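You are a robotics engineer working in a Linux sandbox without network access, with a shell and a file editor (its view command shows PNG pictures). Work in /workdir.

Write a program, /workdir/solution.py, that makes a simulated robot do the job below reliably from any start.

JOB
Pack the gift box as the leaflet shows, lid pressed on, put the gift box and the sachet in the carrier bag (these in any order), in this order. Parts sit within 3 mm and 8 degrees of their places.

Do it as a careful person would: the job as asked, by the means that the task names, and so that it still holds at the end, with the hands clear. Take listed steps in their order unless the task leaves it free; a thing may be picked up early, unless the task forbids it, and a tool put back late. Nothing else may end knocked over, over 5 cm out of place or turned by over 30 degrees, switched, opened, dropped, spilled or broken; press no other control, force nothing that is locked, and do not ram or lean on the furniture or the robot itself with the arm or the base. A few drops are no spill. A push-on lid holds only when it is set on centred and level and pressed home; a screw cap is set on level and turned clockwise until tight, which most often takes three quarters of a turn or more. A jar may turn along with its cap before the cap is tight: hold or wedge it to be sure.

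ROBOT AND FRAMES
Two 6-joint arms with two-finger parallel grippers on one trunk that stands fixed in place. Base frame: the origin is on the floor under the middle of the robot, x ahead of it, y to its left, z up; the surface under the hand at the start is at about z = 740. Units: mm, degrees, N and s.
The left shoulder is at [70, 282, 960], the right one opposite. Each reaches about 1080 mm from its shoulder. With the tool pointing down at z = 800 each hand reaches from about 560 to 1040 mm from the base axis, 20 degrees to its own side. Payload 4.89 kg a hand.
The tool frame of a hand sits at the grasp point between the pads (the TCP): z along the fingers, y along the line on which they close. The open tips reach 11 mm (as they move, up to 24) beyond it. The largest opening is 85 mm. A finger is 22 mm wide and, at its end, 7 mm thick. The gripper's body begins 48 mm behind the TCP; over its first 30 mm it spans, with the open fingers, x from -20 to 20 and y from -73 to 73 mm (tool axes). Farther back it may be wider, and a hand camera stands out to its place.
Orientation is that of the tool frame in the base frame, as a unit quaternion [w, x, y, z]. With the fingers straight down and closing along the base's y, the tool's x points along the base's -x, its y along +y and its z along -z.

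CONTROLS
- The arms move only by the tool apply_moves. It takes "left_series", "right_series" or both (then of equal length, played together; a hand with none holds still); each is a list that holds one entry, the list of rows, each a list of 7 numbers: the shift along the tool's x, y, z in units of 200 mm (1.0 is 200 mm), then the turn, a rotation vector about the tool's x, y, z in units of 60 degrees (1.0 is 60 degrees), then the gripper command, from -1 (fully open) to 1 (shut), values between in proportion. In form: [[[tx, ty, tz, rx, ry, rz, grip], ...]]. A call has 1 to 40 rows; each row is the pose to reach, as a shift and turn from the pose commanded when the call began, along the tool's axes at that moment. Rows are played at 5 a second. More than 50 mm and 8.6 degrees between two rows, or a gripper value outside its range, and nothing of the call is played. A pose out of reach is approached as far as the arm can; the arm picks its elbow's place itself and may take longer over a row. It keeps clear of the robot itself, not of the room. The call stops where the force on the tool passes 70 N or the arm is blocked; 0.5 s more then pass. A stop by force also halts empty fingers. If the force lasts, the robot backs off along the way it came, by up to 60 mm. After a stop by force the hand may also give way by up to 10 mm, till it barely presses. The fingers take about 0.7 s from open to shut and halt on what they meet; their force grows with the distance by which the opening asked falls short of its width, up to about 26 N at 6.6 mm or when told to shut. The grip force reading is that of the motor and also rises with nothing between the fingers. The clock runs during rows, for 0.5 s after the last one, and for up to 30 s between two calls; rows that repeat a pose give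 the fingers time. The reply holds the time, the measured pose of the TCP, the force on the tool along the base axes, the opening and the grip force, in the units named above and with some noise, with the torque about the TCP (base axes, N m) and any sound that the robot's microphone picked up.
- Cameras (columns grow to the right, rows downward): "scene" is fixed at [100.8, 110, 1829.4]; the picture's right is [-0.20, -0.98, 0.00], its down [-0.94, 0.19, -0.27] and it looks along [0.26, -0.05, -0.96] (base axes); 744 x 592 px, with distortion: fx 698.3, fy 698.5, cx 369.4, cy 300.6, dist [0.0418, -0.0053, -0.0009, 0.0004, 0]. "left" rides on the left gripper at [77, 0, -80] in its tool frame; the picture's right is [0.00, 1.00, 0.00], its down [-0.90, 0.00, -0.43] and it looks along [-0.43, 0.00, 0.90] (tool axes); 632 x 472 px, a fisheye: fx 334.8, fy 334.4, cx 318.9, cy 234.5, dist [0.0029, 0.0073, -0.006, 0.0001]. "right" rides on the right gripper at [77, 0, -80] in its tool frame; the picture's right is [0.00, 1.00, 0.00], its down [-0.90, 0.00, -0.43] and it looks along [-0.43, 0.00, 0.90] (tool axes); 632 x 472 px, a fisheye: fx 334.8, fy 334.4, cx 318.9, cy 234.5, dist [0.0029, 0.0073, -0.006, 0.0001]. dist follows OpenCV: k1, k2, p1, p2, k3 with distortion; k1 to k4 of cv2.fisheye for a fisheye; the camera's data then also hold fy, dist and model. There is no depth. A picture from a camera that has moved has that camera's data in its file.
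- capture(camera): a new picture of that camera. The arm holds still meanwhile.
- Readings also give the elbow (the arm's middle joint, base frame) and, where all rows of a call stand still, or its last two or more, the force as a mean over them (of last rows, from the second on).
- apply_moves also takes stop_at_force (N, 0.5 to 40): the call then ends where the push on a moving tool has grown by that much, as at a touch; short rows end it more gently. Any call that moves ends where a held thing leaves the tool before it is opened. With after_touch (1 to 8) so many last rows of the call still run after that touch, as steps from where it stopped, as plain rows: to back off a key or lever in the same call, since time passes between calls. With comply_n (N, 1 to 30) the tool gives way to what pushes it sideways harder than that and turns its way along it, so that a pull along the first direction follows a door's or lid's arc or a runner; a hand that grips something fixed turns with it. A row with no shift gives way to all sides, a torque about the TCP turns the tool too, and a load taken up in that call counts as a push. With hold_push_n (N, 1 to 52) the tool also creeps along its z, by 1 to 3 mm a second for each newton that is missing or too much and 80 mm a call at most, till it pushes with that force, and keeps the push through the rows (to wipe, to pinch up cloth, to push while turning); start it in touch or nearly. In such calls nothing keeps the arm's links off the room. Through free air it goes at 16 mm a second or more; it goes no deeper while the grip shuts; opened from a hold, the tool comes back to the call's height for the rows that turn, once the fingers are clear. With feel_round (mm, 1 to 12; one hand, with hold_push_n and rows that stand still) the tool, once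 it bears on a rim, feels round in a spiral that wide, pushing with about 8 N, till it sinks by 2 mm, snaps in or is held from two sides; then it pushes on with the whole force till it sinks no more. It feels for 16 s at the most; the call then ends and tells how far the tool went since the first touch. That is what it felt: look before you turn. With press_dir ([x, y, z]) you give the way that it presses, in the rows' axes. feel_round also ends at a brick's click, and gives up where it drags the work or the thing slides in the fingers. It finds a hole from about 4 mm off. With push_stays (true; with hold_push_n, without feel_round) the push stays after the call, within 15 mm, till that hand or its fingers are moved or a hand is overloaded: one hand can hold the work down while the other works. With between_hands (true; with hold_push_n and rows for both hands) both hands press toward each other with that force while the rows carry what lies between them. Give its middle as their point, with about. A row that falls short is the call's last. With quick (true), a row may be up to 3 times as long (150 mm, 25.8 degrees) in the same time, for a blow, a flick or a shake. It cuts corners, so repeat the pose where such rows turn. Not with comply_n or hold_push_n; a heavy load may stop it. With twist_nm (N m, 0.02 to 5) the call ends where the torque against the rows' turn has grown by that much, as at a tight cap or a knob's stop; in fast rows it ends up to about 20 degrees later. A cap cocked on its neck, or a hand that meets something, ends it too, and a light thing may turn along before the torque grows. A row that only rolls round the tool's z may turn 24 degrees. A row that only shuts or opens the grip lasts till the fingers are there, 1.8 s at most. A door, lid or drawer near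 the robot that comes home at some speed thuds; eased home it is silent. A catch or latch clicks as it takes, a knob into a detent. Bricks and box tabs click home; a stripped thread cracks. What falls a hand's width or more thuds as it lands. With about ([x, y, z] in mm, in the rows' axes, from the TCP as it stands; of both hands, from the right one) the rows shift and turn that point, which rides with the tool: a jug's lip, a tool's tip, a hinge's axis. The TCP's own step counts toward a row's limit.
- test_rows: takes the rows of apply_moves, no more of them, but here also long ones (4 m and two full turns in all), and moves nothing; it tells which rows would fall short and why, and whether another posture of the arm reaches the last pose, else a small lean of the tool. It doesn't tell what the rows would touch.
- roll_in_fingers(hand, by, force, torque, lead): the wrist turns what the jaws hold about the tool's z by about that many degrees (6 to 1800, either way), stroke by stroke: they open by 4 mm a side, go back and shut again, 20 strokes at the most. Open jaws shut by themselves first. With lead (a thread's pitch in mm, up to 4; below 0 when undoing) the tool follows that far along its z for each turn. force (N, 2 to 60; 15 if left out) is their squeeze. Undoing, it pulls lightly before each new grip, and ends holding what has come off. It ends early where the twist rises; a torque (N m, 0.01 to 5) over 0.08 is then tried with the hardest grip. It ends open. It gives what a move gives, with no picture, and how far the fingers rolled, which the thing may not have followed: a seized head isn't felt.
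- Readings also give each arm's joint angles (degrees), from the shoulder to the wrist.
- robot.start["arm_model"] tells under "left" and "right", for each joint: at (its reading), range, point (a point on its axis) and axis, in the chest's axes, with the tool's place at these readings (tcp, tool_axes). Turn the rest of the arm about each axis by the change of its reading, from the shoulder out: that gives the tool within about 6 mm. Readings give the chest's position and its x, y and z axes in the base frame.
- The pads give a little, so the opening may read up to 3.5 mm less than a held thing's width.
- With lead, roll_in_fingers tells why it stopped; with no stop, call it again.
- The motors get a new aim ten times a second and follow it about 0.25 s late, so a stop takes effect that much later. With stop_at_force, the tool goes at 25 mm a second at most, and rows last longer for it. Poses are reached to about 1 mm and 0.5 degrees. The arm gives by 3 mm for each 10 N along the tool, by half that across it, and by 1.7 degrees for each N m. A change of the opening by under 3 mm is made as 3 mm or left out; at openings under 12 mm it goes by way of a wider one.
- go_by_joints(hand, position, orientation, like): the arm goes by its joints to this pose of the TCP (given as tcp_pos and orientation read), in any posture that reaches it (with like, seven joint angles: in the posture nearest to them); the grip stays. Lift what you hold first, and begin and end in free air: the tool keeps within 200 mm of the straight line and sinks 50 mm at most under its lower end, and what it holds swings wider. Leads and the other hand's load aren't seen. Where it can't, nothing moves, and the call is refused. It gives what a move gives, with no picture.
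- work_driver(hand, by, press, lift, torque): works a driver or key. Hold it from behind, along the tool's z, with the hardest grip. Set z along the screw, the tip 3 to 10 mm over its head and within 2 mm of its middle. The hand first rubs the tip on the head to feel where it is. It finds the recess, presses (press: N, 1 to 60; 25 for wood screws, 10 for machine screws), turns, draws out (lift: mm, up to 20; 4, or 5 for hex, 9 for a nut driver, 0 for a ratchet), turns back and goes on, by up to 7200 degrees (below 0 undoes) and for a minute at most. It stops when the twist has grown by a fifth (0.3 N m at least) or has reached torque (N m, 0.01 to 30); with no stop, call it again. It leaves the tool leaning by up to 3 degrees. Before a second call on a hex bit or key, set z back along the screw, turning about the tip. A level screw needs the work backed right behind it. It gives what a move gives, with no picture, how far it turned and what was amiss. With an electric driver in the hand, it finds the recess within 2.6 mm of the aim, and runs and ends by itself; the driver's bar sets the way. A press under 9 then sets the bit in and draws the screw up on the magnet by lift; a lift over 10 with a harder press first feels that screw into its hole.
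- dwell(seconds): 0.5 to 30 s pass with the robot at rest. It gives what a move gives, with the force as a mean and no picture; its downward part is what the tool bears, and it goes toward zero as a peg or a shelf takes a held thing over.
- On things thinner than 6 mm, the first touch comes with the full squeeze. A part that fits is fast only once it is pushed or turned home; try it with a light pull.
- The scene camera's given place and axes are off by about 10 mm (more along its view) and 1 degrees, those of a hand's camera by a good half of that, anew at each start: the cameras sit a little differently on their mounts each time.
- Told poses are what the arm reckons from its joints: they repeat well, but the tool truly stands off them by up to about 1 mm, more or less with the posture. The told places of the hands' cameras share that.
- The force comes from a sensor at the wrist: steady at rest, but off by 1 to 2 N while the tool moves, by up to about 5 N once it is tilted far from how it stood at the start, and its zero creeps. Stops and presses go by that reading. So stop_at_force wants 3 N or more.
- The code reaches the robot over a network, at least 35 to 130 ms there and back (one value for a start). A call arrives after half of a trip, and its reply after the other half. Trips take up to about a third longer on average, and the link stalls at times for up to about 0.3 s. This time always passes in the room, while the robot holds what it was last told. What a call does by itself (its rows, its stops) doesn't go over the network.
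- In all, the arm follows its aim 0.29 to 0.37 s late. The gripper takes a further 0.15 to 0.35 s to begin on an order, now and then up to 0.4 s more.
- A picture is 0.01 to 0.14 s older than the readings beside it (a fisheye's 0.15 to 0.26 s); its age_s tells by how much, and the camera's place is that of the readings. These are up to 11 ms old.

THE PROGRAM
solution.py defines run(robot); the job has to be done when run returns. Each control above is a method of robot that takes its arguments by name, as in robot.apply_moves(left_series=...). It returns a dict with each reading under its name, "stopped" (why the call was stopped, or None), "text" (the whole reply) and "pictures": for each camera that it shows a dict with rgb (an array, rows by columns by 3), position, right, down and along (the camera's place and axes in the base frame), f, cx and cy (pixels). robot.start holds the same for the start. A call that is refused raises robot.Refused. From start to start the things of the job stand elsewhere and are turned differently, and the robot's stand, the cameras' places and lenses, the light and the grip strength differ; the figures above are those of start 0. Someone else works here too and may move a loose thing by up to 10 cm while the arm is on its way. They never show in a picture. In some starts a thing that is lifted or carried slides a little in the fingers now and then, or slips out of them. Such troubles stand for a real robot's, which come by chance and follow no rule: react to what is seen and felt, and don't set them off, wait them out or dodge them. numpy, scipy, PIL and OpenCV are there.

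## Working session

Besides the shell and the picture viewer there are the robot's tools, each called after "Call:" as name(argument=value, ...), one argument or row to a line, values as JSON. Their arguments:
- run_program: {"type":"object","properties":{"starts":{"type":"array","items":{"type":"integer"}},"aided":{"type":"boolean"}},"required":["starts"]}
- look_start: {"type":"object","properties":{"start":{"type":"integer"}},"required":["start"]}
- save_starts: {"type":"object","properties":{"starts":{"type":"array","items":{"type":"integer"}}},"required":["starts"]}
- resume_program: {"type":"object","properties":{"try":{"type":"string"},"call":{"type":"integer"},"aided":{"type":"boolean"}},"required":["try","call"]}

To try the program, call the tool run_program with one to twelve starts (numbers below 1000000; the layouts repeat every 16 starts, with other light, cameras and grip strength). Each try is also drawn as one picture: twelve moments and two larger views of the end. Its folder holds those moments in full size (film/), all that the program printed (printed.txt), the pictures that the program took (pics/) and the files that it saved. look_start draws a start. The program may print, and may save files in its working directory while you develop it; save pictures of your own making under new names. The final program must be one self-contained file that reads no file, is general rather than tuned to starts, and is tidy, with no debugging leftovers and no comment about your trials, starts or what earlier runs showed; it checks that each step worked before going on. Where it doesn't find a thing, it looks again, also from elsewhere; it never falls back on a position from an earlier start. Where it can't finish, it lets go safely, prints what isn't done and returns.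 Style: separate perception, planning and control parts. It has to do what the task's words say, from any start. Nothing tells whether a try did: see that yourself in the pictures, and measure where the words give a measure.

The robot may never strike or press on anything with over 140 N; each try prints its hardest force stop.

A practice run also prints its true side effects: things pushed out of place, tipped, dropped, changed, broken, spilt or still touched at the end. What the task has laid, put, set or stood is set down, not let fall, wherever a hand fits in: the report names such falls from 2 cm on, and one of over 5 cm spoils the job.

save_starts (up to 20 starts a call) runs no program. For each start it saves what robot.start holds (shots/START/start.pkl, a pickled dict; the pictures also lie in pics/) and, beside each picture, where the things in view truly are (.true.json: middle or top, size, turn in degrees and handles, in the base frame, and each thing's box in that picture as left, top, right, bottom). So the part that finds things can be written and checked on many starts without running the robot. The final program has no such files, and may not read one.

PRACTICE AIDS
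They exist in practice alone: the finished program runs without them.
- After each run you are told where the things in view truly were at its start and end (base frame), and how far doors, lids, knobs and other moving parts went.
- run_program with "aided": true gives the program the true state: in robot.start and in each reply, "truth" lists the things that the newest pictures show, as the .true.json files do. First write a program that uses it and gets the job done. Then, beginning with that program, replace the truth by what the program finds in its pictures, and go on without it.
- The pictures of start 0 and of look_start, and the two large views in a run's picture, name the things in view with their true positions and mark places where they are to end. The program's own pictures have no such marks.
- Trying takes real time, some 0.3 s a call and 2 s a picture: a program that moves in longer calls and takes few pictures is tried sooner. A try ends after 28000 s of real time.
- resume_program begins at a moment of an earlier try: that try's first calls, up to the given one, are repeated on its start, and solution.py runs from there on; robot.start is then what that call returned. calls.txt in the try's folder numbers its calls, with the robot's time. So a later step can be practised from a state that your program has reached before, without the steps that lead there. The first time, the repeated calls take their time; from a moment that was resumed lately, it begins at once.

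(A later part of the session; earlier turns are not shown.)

Call:
run_program(
  starts=[400,401,402,403,404,405,406,407,408,409,410,411],
)

```text
start 400: the program ran to its end; ended at 828 s after 462 calls; force stops 0; side effects: none; picture: runs/045_start400/film.png
truly, at the start (base frame, mm): gift box middle [488.0, 34.0, 755.0], turned -88.0 degrees; black box insert middle [408.0, 32.0, 758.0], turned -88.0 degrees; mini face cream pot middle [375.0, 288.0, 766.0], turned 140.0 degrees; mini clay mask pot middle [403.0, 352.0, 766.0], turned -93.0 degrees; mini night cream pot middle [313.0, 206.0, 766.0], turned 148.0 degrees; pink guest soap middle [529.0, 174.0, 766.0], turned -165.0 degrees; small thank-you tag middle [398.0, 176.0, 766.0], turned -88.0 degrees; gold box lid middle [297.0, -2.0, 767.0], turned -78.0 degrees; carrier bag middle [431.0, -322.0, 802.0]; sachet middle [616.0, 324.0, 752.0], turned -113.0 degrees
truly, at the end (base frame, mm): gift box middle [433.0, -341.0, 749.0], turned -89.0 degrees; gold box lid middle [433.0, -341.0, 771.0], turned -89.0 degrees; carrier bag middle [433.0, -322.0, 802.0]; sachet middle [433.0, -227.0, 788.0], turned -179.0 degrees; red tape gun middle [440.0, 727.0, 769.0], turned 10.0 degrees
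truly, parts that move: white carton right bottom flap turns from 90 (shut) to 0 (open) degrees: -0 at the start, -0 to -0 on the way, -0 at the end
Trying to put the sachet into the bag: what the hand held has slipped out.
The job is done.

start 401: the program ran to its end; ended at 803 s after 429 calls; force stops 0; side effects: none; picture: runs/045_start401/film.png
truly, at the start (base frame, mm): gift box middle [532.0, 3.0, 755.0], turned -89.0 degrees; black box insert middle [461.0, -62.0, 758.0], turned 90.0 degrees; mini face cream pot middle [367.0, 268.0, 766.0], turned 140.0 degrees; mini clay mask pot middle [325.0, 169.0, 766.0], turned 8.0 degrees; mini night cream pot middle [554.0, 165.0, 766.0], turned 36.0 degrees; pink guest soap middle [391.0, 84.0, 766.0], turned -153.0 degrees; small thank-you tag middle [445.0, 146.0, 766.0], turned -89.0 degrees; gold box lid middle [349.0, -65.0, 767.0], turned 82.0 degrees; carrier bag middle [481.0, -372.0, 802.0]; sachet middle [657.0, 295.0, 752.0], turned -105.0 degrees; lip balm leaflet middle [689.0, 25.0, 1480.0], turned -90.0 degrees
truly, at the end (base frame, mm): gold box lid middle [483.0, -390.0, 770.0], turned 90.0 degrees; carrier bag middle [484.0, -372.0, 802.0]; sachet middle [484.0, -276.0, 788.0], turned -180.0 degrees; red tape gun middle [490.0, 677.0, 769.0], turned 10.0 degrees
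truly, parts that move: white carton right bottom flap turns from 90 (shut) to 0 (open) degrees: -0 at the start, -0 to -0 on the way, -0 at the end; white carton back bottom flap turns from 90 (shut) to 0 (open) degrees: 0 at the start, 0 to 0 on the way, 0 at the end; white carton right wall turns from 90 (shut) to 0 (open) degrees: 2 at the start, 2 to 2 on the way, 2 at the end
The job is done.

start 402: the program ran to its end; ended at 739 s after 421 calls; force stops 0; side effects: none; picture: runs/045_start402/film.png
truly, at the start (base frame, mm): gift box middle [613.0, -43.0, 755.0], turned -96.0 degrees; black box insert middle [511.0, 18.0, 758.0], turned -90.0 degrees; mini face cream pot middle [588.0, 379.0, 764.0], turned -148.0 degrees; mini clay mask pot middle [368.0, 152.0, 763.0], turned 99.0 degrees; mini night cream pot middle [438.0, 256.0, 766.0], turned 146.0 degrees; pink guest soap middle [387.0, 279.0, 766.0], turned -155.0 degrees; small thank-you tag middle [506.0, 163.0, 766.0], turned -90.0 degrees; gold box lid middle [428.0, 18.0, 767.0], turned -90.0 degrees; carrier bag middle [531.0, -322.0, 802.0]; sachet middle [620.0, 245.0, 794.0], turned 61.0 degrees
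truly, at the end (base frame, mm): gold box lid middle [533.0, -341.0, 771.0], turned -90.0 degrees; carrier bag middle [534.0, -322.0, 802.0]; sachet middle [537.0, -226.0, 788.0], turned -1.0 degrees; red tape gun middle [540.0, 727.0, 769.0], turned 10.0 degrees
Trying to pack the night cream: the night cream is not where it was.
The job is done.

start 403: the program ran to its end; ended at 652 s after 374 calls; force stops 0; side effects: none; picture: runs/045_start403/film.png
truly, at the start (base frame, mm): gift box middle [601.0, -104.0, 755.0], turned 83.0 degrees; black box insert middle [504.0, -123.0, 758.0], turned -92.0 degrees; mini face cream pot middle [388.0, 38.0, 766.0], turned 48.0 degrees; mini clay mask pot middle [530.0, 159.0, 766.0], turned 30.0 degrees; mini night cream pot middle [443.0, 99.0, 766.0], turned -102.0 degrees; pink guest soap middle [599.0, 65.0, 766.0], turned 64.0 degrees; small thank-you tag middle [503.0, 22.0, 766.0], turned -92.0 degrees; gold box lid middle [382.0, -151.0, 767.0], turned -102.0 degrees; carrier bag middle [531.0, -472.0, 802.0]; sachet middle [614.0, 175.0, 794.0], turned -86.0 degrees; lip balm leaflet middle [738.0, -75.0, 1480.0], turned -90.0 degrees
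truly, at the end (base frame, mm): gift box middle [531.0, -490.0, 749.0], turned 91.0 degrees; black box insert middle [531.0, -489.0, 756.0], turned -89.0 degrees; mini face cream pot middle [530.0, -423.0, 764.0], turned 56.0 degrees; mini clay mask pot middle [531.0, -465.0, 764.0], turned 58.0 degrees; mini night cream pot middle [531.0, -507.0, 764.0], turned -89.0 degrees; pink guest soap middle [532.0, -543.0, 764.0], turned 91.0 degrees; small thank-you tag middle [532.0, -566.0, 764.0], turned -179.0 degrees; gold box lid middle [531.0, -490.0, 770.0], turned -89.0 degrees; carrier bag middle [533.0, -472.0, 802.0]; sachet middle [533.0, -376.0, 788.0], turned -180.0 degrees; white carton back bottom flap middle [435.0, 844.0, 751.0], turned to 0.0 degrees (shut 90.0, open 0.0); red tape gun middle [540.0, 577.0, 769.0], turned 10.0 degrees
truly, parts that move: white carton right bottom flap turns from 90 (shut) to 0 (open) degrees: -0 at the start, -0 to -0 on the way, -0 at the end; white carton back bottom flap turns from 90 (shut) to 0 (open) degrees: 0 at the start, 0 to 0 on the way, 0 at the end; white carton right wall turns from 90 (shut) to 0 (open) degrees: 2 at the start, 2 to 2 on the way, 2 at the end; white carton back wall turns from 90 (shut) to 0 (open) degrees: 178 at the start, 178 to 178 on the way, 178 at the end
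The job is done.

start 404: the program ran to its end; ended at 733 s after 400 calls; force stops 0; side effects: none; picture: runs/045_start404/film.png
truly, at the start (base frame, mm): gift box middle [542.0, -48.0, 755.0], turned -90.0 degrees; black box insert middle [457.0, -72.0, 758.0], turned 82.0 degrees; mini face cream pot middle [323.0, 246.0, 763.0], turned 156.0 degrees; mini clay mask pot middle [554.0, 89.0, 766.0], turned 160.0 degrees; mini night cream pot middle [484.0, 159.0, 766.0], turned -98.0 degrees; pink guest soap middle [475.0, 44.0, 766.0], turned 117.0 degrees; small thank-you tag middle [457.0, 97.0, 766.0], turned -90.0 degrees; gold box lid middle [336.0, -126.0, 766.0], turned 82.0 degrees; carrier bag middle [481.0, -372.0, 802.0]; sachet middle [512.0, 254.0, 794.0], turned 148.0 degrees; lip balm leaflet middle [689.0, 25.0, 1480.0], turned -90.0 degrees
truly, at the end (base frame, mm): gift box middle [483.0, -391.0, 749.0], turned -89.0 degrees; gold box lid middle [483.0, -391.0, 770.0], turned 91.0 degrees; carrier bag middle [481.0, -372.0, 802.0]; sachet middle [481.0, -277.0, 788.0], turned -180.0 degrees; red tape gun middle [490.0, 677.0, 769.0], turned 10.0 degrees
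truly, parts that move: white carton right bottom flap turns from 90 (shut) to 0 (open) degrees: -0 at the start, -0 to -0 on the way, -0 at the end; white carton back bottom flap turns from 90 (shut) to 0 (open) degrees: 0 at the start, 0 to 0 on the way, 0 at the end; white carton right wall turns from 90 (shut) to 0 (open) degrees: 2 at the start, 2 to 2 on the way, 2 at the end
The job is done.

start 405: the program ran to its end; ended at 1119 s after 603 calls; force stops 0; side effects: none; picture: runs/045_start405/film.png
truly, at the start (base frame, mm): gift box middle [497.0, 5.0, 755.0], turned 81.0 degrees; black box insert middle [388.0, -39.0, 758.0], turned -93.0 degrees; mini face cream pot middle [334.0, 337.0, 760.0], turned -135.0 degrees; mini clay mask pot middle [518.0, 175.0, 766.0], turned 166.0 degrees; mini night cream pot middle [284.0, 253.0, 766.0], turned -40.0 degrees; pink guest soap middle [536.0, 300.0, 766.0], turned -108.0 degrees; small thank-you tag middle [390.0, 106.0, 766.0], turned -93.0 degrees; gold box lid middle [286.0, -127.0, 767.0], turned -95.0 degrees; carrier bag middle [431.0, -372.0, 802.0]; sachet middle [424.0, 297.0, 794.0], turned 152.0 degrees; lip balm leaflet middle [639.0, 25.0, 1480.0], turned -90.0 degrees
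truly, at the end (base frame, mm): gold box lid middle [433.0, -392.0, 770.0], turned -89.0 degrees; carrier bag middle [433.0, -372.0, 802.0]; sachet middle [432.0, -278.0, 788.0], turned -179.0 degrees; red tape gun middle [440.0, 677.0, 769.0], turned 10.0 degrees
truly, parts that move: white carton right bottom flap turns from 90 (shut) to 0 (open) degrees: -0 at the start, -0 to -0 on the way, -0 at the end; white carton back bottom flap turns from 90 (shut) to 0 (open) degrees: 0 at the start, 0 to 0 on the way, 0 at the end; white carton right wall turns from 90 (shut) to 0 (open) degrees: 2 at the start, 2 to 2 on the way, 2 at the end; white carton back wall turns from 90 (shut) to 0 (open) degrees: 178 at the start, 178 to 178 on the way, 178 at the end
Trying to pack the face cream: there is no room to take the face cream this way.
Trying to pack the tag: what the hand held has slipped out.
Trying to put the box into the bag: what the hand held has slipped out.
Trying to put the sachet into the bag: what the hand held has slipped out.
The job is done.

start 406: the program ran to its end; ended at 724 s after 404 calls; force stops 0; side effects: none; picture: runs/045_start406/film.png
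truly, at the start (base frame, mm): gift box middle [535.0, 2.0, 755.0], turned -92.0 degrees; black box insert middle [455.0, 5.0, 758.0], turned -92.0 degrees; mini face cream pot middle [325.0, 274.0, 763.0], turned 98.0 degrees; mini clay mask pot middle [340.0, 153.0, 766.0], turned -61.0 degrees; mini night cream pot middle [520.0, 154.0, 766.0], turned -68.0 degrees; pink guest soap middle [397.0, 135.0, 766.0], turned 41.0 degrees; small thank-you tag middle [455.0, 150.0, 766.0], turned -92.0 degrees; gold box lid middle [372.0, 8.0, 767.0], turned -92.0 degrees; carrier bag middle [481.0, -322.0, 802.0]; sachet middle [518.0, 340.0, 794.0], turned -119.0 degrees; lip balm leaflet middle [689.0, 75.0, 1480.0], turned -90.0 degrees
truly, at the end (base frame, mm): gold box lid middle [483.0, -342.0, 771.0], turned -90.0 degrees; carrier bag middle [483.0, -323.0, 802.0]; sachet middle [483.0, -227.0, 788.0], turned 1.0 degrees; red tape gun middle [490.0, 727.0, 769.0], turned 10.0 degrees
truly, parts that move: white carton right bottom flap turns from 90 (shut) to 0 (open) degrees: -0 at the start, -0 to -0 on the way, -0 at the end
The job is done.

start 407: the program ran to its end; ended at 781 s after 412 calls; force stops 0; side effects: none; picture: runs/045_start407/film.png
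truly, at the start (base frame, mm): gift box middle [533.0, 9.0, 755.0], turned 95.0 degrees; black box insert middle [465.0, -40.0, 758.0], turned -88.0 degrees; mini face cream pot middle [457.0, 285.0, 766.0], turned -119.0 degrees; mini clay mask pot middle [316.0, 257.0, 763.0], turned -148.0 degrees; mini night cream pot middle [385.0, 323.0, 763.0], turned 9.0 degrees; pink guest soap middle [350.0, 193.0, 766.0], turned -149.0 degrees; small thank-you tag middle [455.0, 104.0, 766.0], turned -88.0 degrees; gold box lid middle [365.0, -77.0, 767.0], turned 110.0 degrees; carrier bag middle [481.0, -372.0, 802.0]; sachet middle [574.0, 310.0, 794.0], turned -175.0 degrees; lip balm leaflet middle [689.0, 25.0, 1480.0], turned -90.0 degrees
truly, at the end (base frame, mm): gold box lid middle [481.0, -391.0, 770.0], turned 90.0 degrees; carrier bag middle [483.0, -372.0, 802.0]; sachet middle [482.0, -277.0, 788.0], turned 0.0 degrees; red tape gun middle [490.0, 677.0, 769.0], turned 10.0 degrees
truly, parts that move: white carton right bottom flap turns from 90 (shut) to 0 (open) degrees: -0 at the start, -0 to -0 on the way, -0 at the end; white carton back bottom flap turns from 90 (shut) to 0 (open) degrees: 0 at the start, 0 to 0 on the way, 0 at the end; white carton right wall turns from 90 (shut) to 0 (open) degrees: 2 at the start, 2 to 2 on the way, 2 at the end
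The job is done.

start 408: the program ran to its end; ended at 772 s after 424 calls; force stops 0; side effects: none; picture: runs/045_start408/film.png
truly, at the start (base frame, mm): gift box middle [547.0, 95.0, 755.0], turned 94.0 degrees; black box insert middle [464.0, 61.0, 758.0], turned 90.0 degrees; mini face cream pot middle [399.0, 307.0, 766.0], turned 40.0 degrees; mini clay mask pot middle [311.0, 336.0, 764.0], turned -170.0 degrees; mini night cream pot middle [551.0, 413.0, 763.0], turned -132.0 degrees; pink guest soap middle [580.0, 334.0, 766.0], turned -168.0 degrees; small thank-you tag middle [448.0, 189.0, 766.0], turned -88.0 degrees; gold box lid middle [374.0, 41.0, 767.0], turned -88.0 degrees; carrier bag middle [481.0, -272.0, 802.0]; sachet middle [578.0, 273.0, 794.0], turned -177.0 degrees; lip balm leaflet middle [689.0, 125.0, 1480.0], turned -90.0 degrees
truly, at the end (base frame, mm): gold box lid middle [482.0, -290.0, 770.0], turned -90.0 degrees; carrier bag middle [483.0, -271.0, 802.0]; sachet middle [484.0, -177.0, 788.0], turned 180.0 degrees; red tape gun middle [490.0, 777.0, 769.0], turned 10.0 degrees
The job is done.

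start 409: the program ran to its end; ended at 814 s after 426 calls; force stops 0; side effects: none; picture: runs/045_start409/film.png
truly, at the start (base frame, mm): gift box middle [400.0, 122.0, 755.0], turned -178.0 degrees; black box insert middle [357.0, -16.0, 758.0], turned -95.0 degrees; mini face cream pot middle [389.0, 284.0, 766.0], turned -162.0 degrees; mini clay mask pot middle [259.0, 146.0, 766.0], turned 116.0 degrees; mini night cream pot middle [512.0, 357.0, 760.0], turned -75.0 degrees; pink guest soap middle [201.0, 301.0, 748.0], turned 85.0 degrees; small thank-you tag middle [350.0, 208.0, 766.0], turned -91.0 degrees; gold box lid middle [248.0, -1.0, 767.0], turned -91.0 degrees; carrier bag middle [381.0, -272.0, 802.0]; sachet middle [414.0, 383.0, 794.0], turned -33.0 degrees
truly, at the end (base frame, mm): gift box middle [383.0, -291.0, 749.0], turned 90.0 degrees; gold box lid middle [383.0, -291.0, 770.0], turned -90.0 degrees; carrier bag middle [384.0, -272.0, 802.0]; sachet middle [385.0, -176.0, 788.0], turned 0.0 degrees; red tape gun middle [390.0, 777.0, 769.0], turned 10.0 degrees
The job is done.

start 410: the program ran to its end; ended at 1083 s after 553 calls; force stops 0; side effects: none; picture: runs/045_start410/film.png
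truly, at the start (base frame, mm): gift box middle [571.0, -15.0, 755.0], turned -90.0 degrees; black box insert middle [450.0, 20.0, 758.0], turned 95.0 degrees; mini face cream pot middle [535.0, 150.0, 766.0], turned 97.0 degrees; mini clay mask pot middle [633.0, 229.0, 757.0], turned -93.0 degrees; mini night cream pot middle [528.0, 377.0, 763.0], turned -163.0 degrees; pink guest soap middle [488.0, 275.0, 766.0], turned 168.0 degrees; small thank-you tag middle [455.0, 156.0, 766.0], turned -91.0 degrees; gold box lid middle [374.0, 13.0, 767.0], turned -91.0 degrees; carrier bag middle [481.0, -322.0, 802.0]; sachet middle [365.0, 388.0, 787.0], turned 178.0 degrees; lip balm leaflet middle [689.0, 75.0, 1480.0], turned -90.0 degrees
truly, at the end (base frame, mm): gold box lid middle [482.0, -340.0, 770.0], turned -90.0 degrees; carrier bag middle [483.0, -324.0, 802.0]; sachet middle [483.0, -227.0, 788.0], turned 1.0 degrees; red tape gun middle [490.0, 727.0, 769.0], turned 10.0 degrees
truly, parts that move: white carton right bottom flap turns from 90 (shut) to 0 (open) degrees: -0 at the start, -0 to -0 on the way, -0 at the end
Trying to pack the clay mask: the clay mask is not where it was.
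Trying to pack the clay mask: the clay mask is not where it was.
Trying to put the sachet into the bag: what the hand held has slipped out.
The job is done.

start 411: the program ran to its end; ended at 845 s after 442 calls; force stops 0; side effects: none; picture: runs/045_start411/film.png
truly, at the start (base frame, mm): gift box middle [454.0, -8.0, 755.0], turned -83.0 degrees; black box insert middle [361.0, -32.0, 758.0], turned -90.0 degrees; mini face cream pot middle [345.0, 283.0, 766.0], turned 138.0 degrees; mini clay mask pot middle [235.0, 330.0, 763.0], turned 0.0 degrees; mini night cream pot middle [533.0, 301.0, 757.0], turned -99.0 degrees; pink guest soap middle [218.0, 114.0, 760.0], turned -71.0 degrees; small thank-you tag middle [356.0, 113.0, 766.0], turned -90.0 degrees; gold box lid middle [231.0, -47.0, 766.0], turned 77.0 degrees; carrier bag middle [381.0, -372.0, 802.0]; sachet middle [460.0, 203.0, 794.0], turned 83.0 degrees; lip balm leaflet middle [589.0, 25.0, 1480.0], turned -90.0 degrees; travel set leaflet middle [694.0, 25.0, 1480.0], turned -90.0 degrees; gift box leaflet middle [619.0, -104.0, 873.0], turned -90.0 degrees
truly, at the end (base frame, mm): gift box middle [383.0, -391.0, 749.0], turned -90.0 degrees; black box insert middle [383.0, -390.0, 756.0], turned -90.0 degrees; mini face cream pot middle [382.0, -324.0, 764.0], turned 165.0 degrees; mini clay mask pot middle [383.0, -366.0, 764.0], turned 8.0 degrees; mini night cream pot middle [383.0, -408.0, 764.0], turned -87.0 degrees; gold box lid middle [383.0, -391.0, 770.0], turned 90.0 degrees; carrier bag middle [384.0, -372.0, 802.0]; sachet middle [384.0, -276.0, 788.0], turned 0.0 degrees; red tape gun middle [390.0, 677.0, 769.0], turned 10.0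 degrees; white carton right wall middle [371.0, 908.0, 744.0], turned to 2.0 degrees (shut 90.0, open 0.0); white carton back wall middle [371.0, 944.0, 751.0], turned to 178.0 degrees (shut 90.0, open 0.0); white carton right top flap middle [454.0, 908.0, 744.0], turned to -0.0 degrees (shut 90.0, open 0.0)
truly, parts that move: white carton right bottom flap turns from 90 (shut) to 0 (open) degrees: -0 at the start, -0 to -0 on the way, -0 at the end; white carton right wall turns from 90 (shut) to 0 (open) degrees: 2 at the start, 2 to 2 on the way, 2 at the end; white carton back bottom flap turns from 90 (shut) to 0 (open) degrees: 0 at the start, 0 to 0 on the way, 0 at the end; white carton back wall turns from 90 (shut) to 0 (open) degrees: 178 at the start, 178 to 178 on the way, 178 at the end; white carton right top flap turns from 90 (shut) to 0 (open) degrees: -0 at the start, -0 to -0 on the way, -0 at the end
The job is done.
```

```bash
cd /workdir; cat dev/t_verify.py | head -70; python3 dev/t_verify.py 045; ls runs/045_start400 | head -20; for s in 400 405 410; do echo == $s; cat runs/045_start$s/printed.txt; done
```

```text
import sys,glob,json,cv2,numpy as np
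ims=[];ends=[]
for d in sorted(glob.glob('/workdir/runs/'+sys.argv[1]+'_*')):
    best=None
    for f in sorted(glob.glob(d+'/pics/*_left.png')+glob.glob(d+'/pics/*_right.png'))[::-1]:
        im=cv2.imread(f); b,g,r=np.moveaxis(np.log(cv2.GaussianBlur(im,(0,0),1.5)+8.),-1,0)
        green=(g-r>0.12)&(g-b>0.2)&(g>4.2)
        pink=(r-g>0.14)&(g-b<0.09)&(r>5.0)
        if green.sum()>500 and pink.sum()>500:
            c=np.argwhere(green).mean(0); p=np.argwhere(pink); p=p[np.linalg.norm(p-c,axis=1)<260]
            j=json.load(open(f[:-3]+'json'))
            if len(p)>500 and j['position'][2]<950 and j['position'][2]>900 and np.argwhere(green).std(0).max()<25:
                best=(f,im,(c+np.median(p,0))/2); break
    if best is None: print(d,'none'); ims.append(np.zeros((300,300,3),np.uint8)); continue
    f,im,c=best; t=cv2.resize(cv2.getRectSubPix(im,(420,420),(float(np.clip(c[1],210,422)),float(np.clip(c[0],210,262)))),(300,300),interpolation=cv2.INTER_AREA)
    cv2.putText(t,d[-3:]+' '+f.split('/')[-1][:3],(4,18),0,.6,(0,0,255),2); ims.append(t)
    e=cv2.imread(sorted(glob.glob(d+'/film/*.png'))[-1]); ends.append(cv2.resize(e,(372,296),interpolation=cv2.INTER_AREA))
for L,o in ((ims,'/tmp/a.png'),(ends,'/tmp/b.png')):
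    while len(L)%4: L.append(L[0]*0)
    cv2.imwrite(o,np.vstack([np.hstack(L[k:k+4]) for k in range(0,len(L),4)]))
calls.txt
film
film.png
pics
printed.txt
solution.py
== 400
Trying to put the sachet into the bag: what the hand held has slipped out.
The job is done.
== 405
Trying to pack the face cream: there is no room to take the face cream this way.
Trying to pack the tag: what the hand held has slipped out.
Trying to put the box into the bag: what the hand held has slipped out.
Trying to put the sachet into the bag: what the hand held has slipped out.
The job is done.
== 410
Trying to pack the clay mask: the clay mask is not where it was.
Trying to pack the clay mask: the clay mask is not where it was.
Trying to put the sachet into the bag: what the hand held has slipped out.
The job is done.
```

View /tmp/a.png

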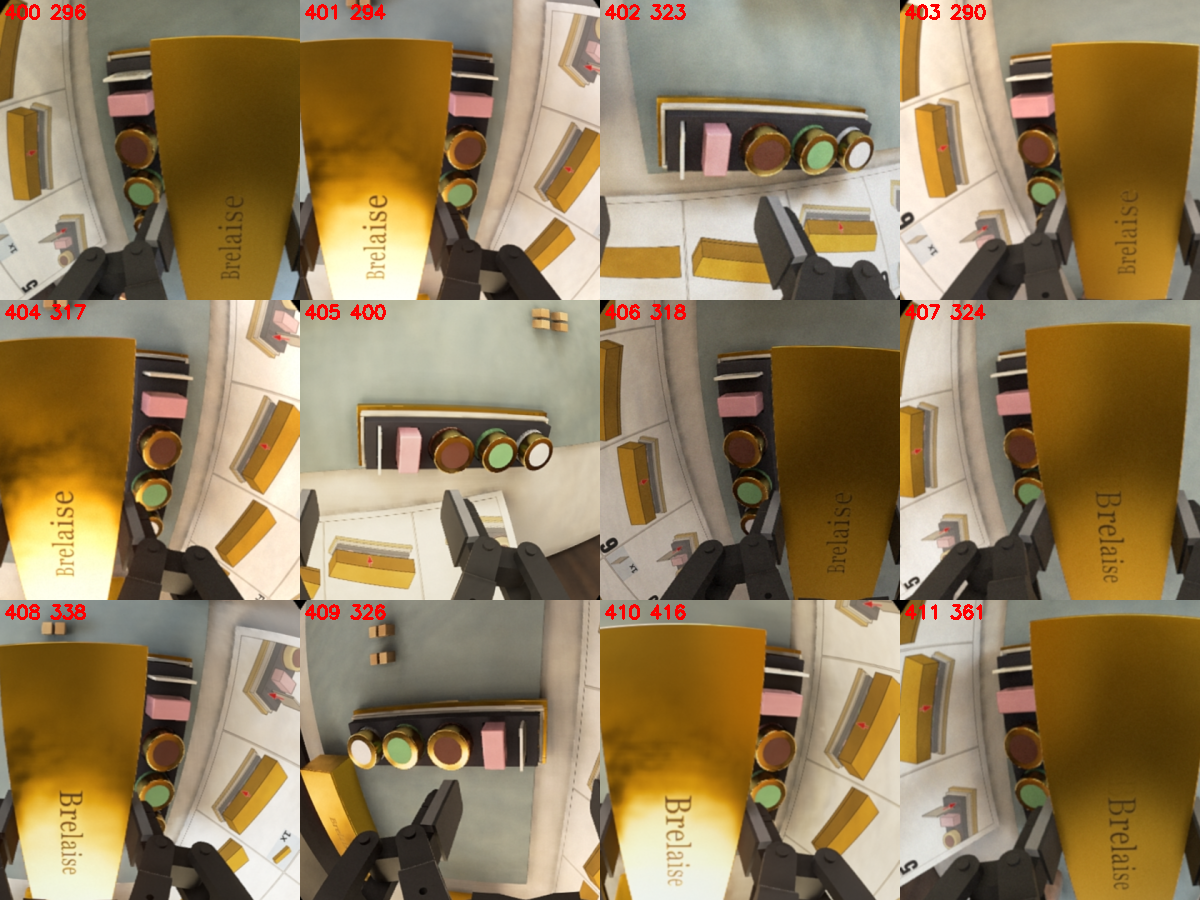

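View /tmp/b.png

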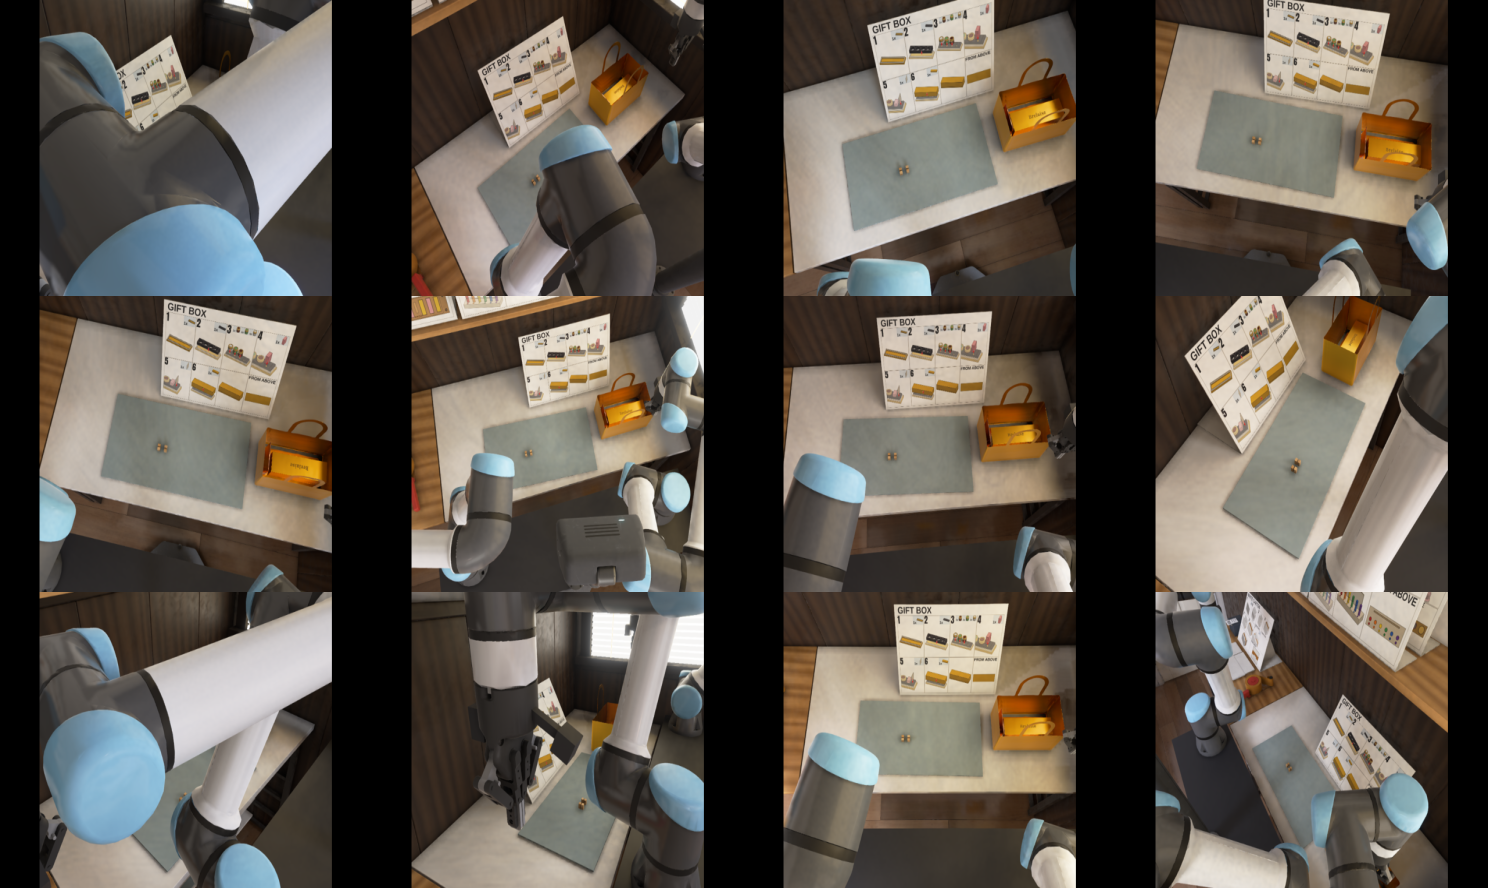

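```bash
cd /workdir; cat > /tmp/v2.py <<'E'
import glob,json,cv2,numpy as np
ims=[];ends=[]
for d in sorted(glob.glob('/workdir/runs/045_*')):
    fs=sorted(glob.glob(d+'/pics/*_left.png')+glob.glob(d+'/pics/*_right.png'))
    cands=[]
    for f in fs[len(fs)//2:][::-1]:
        im=cv2.imread(f); b,g,r=np.moveaxis(np.log(cv2.GaussianBlur(im,(0,0),1.5)+8.),-1,0)
        green=(g-r>0.12)&(g-b>0.2)&(g>4.2)
        pink=(r-g>0.14)&(g-b<0.09)&(r>5.0)
        gold=(g-b>0.9)&(r>g)
        if green.sum()>200 and pink.sum()>300 and gold.mean()<0.12 and np.argwhere(green).std(0).max()<25:
            c=np.argwhere(green).mean(0); p=np.argwhere(pink); p=p[np.linalg.norm(p-c,axis=1)<220]
            if len(p)>300:
                cands.append((f,im,(3*c+np.median(p,0))/4)); break
    f,im,c=cands[0]; t=cv2.resize(cv2.getRectSubPix(im,(400,400),(float(np.clip(c[1],200,432)),float(np.clip(c[0],200,272)))),(330,330),interpolation=cv2.INTER_AREA)
    cv2.putText(t,d[-3:]+' '+f.split('/')[-1][:3],(4,18),0,.6,(0,0,255),2); ims.append(t)
    f=[f for f in fs if f.endswith('right.png')][-1]
    t=cv2.resize(cv2.imread(f),(395,295),interpolation=cv2.INTER_AREA); cv2.putText(t,d[-3:]+' '+f.split('/')[-1][:3],(4,18),0,.6,(0,0,255),2); ends.append(t)
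for L,o in ((ims,'/tmp/a.png'),(ends,'/tmp/b.png')):
    cv2.imwrite(o,np.vstack([np.hstack(L[k:k+4]) for k in range(0,len(L),4)]))
E
python3 /tmp/v2.py; for s in 400 405 410; do echo == $s; grep -nE -B1 -A1 "left the tool|thud" runs/045_start$s/calls.txt | cut -c1-260 | head -30; done; head -5 runs/045_start400/calls.txt | cut -c1-200; cmp solution.py runs/045_start411/solution.py && echo same
```

```text
== 400
== 405
== 410
1 4.8 s apply_moves
2 8.7 s apply_moves
3 8.8 s test_rows
4 13.9 s apply_moves
5 14.0 s capture
same
```

View /tmp/a.png

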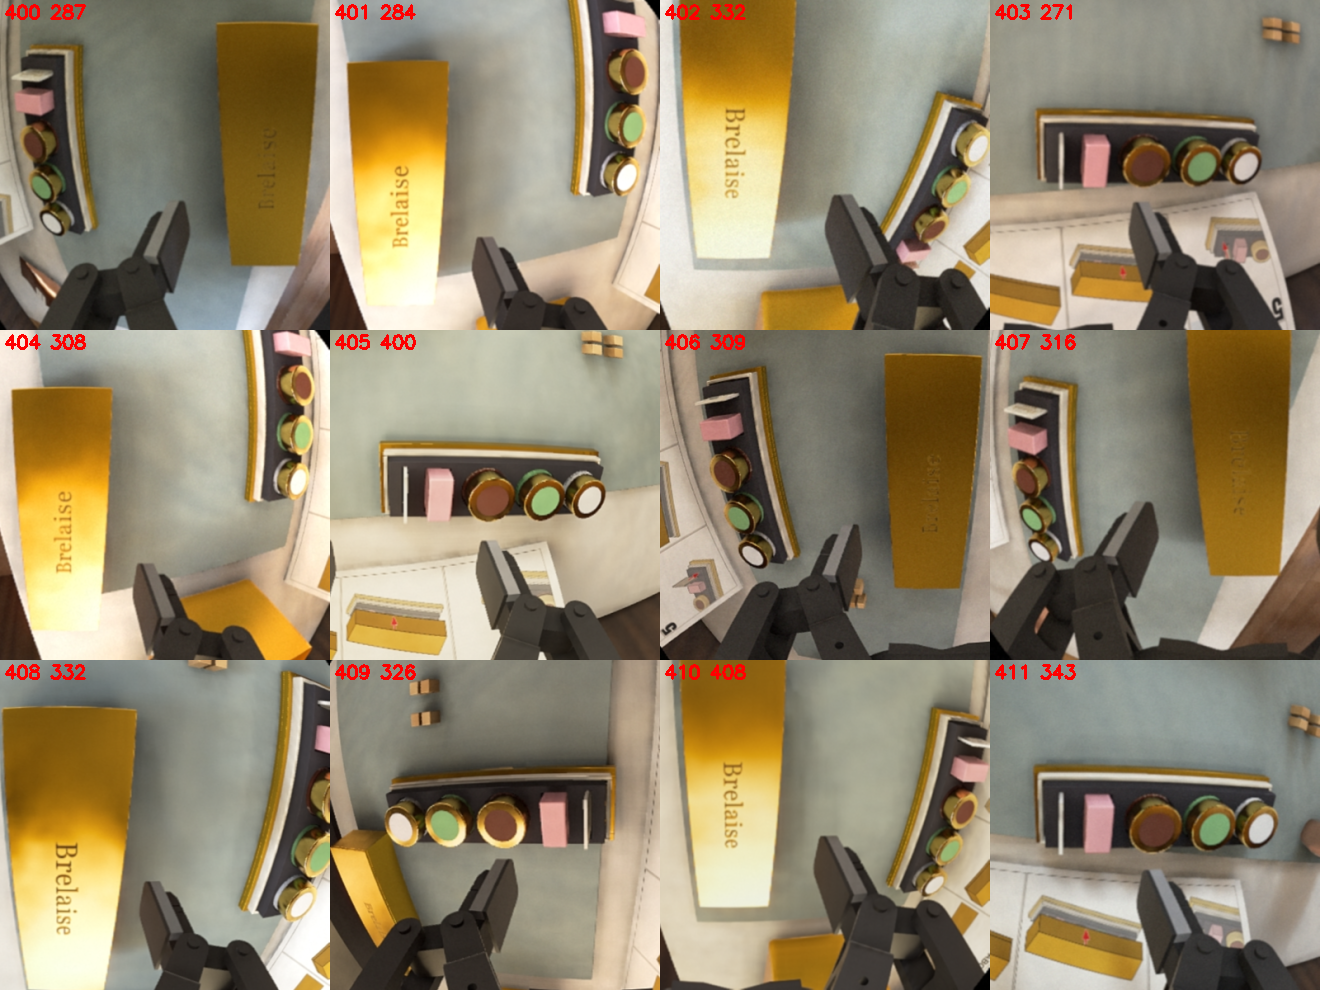

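View /tmp/b.png

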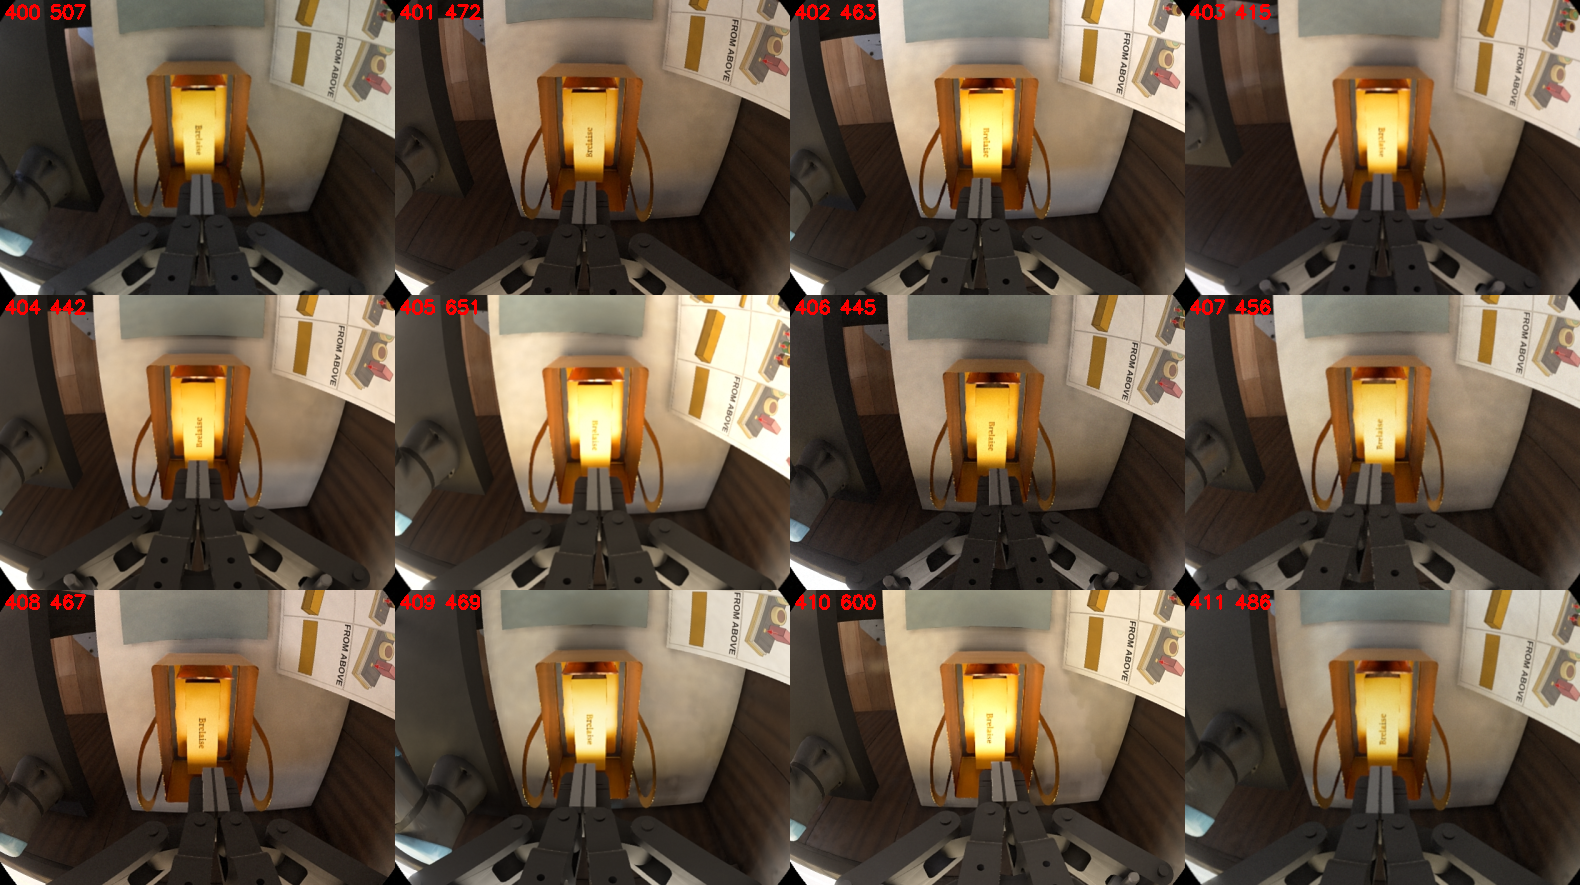

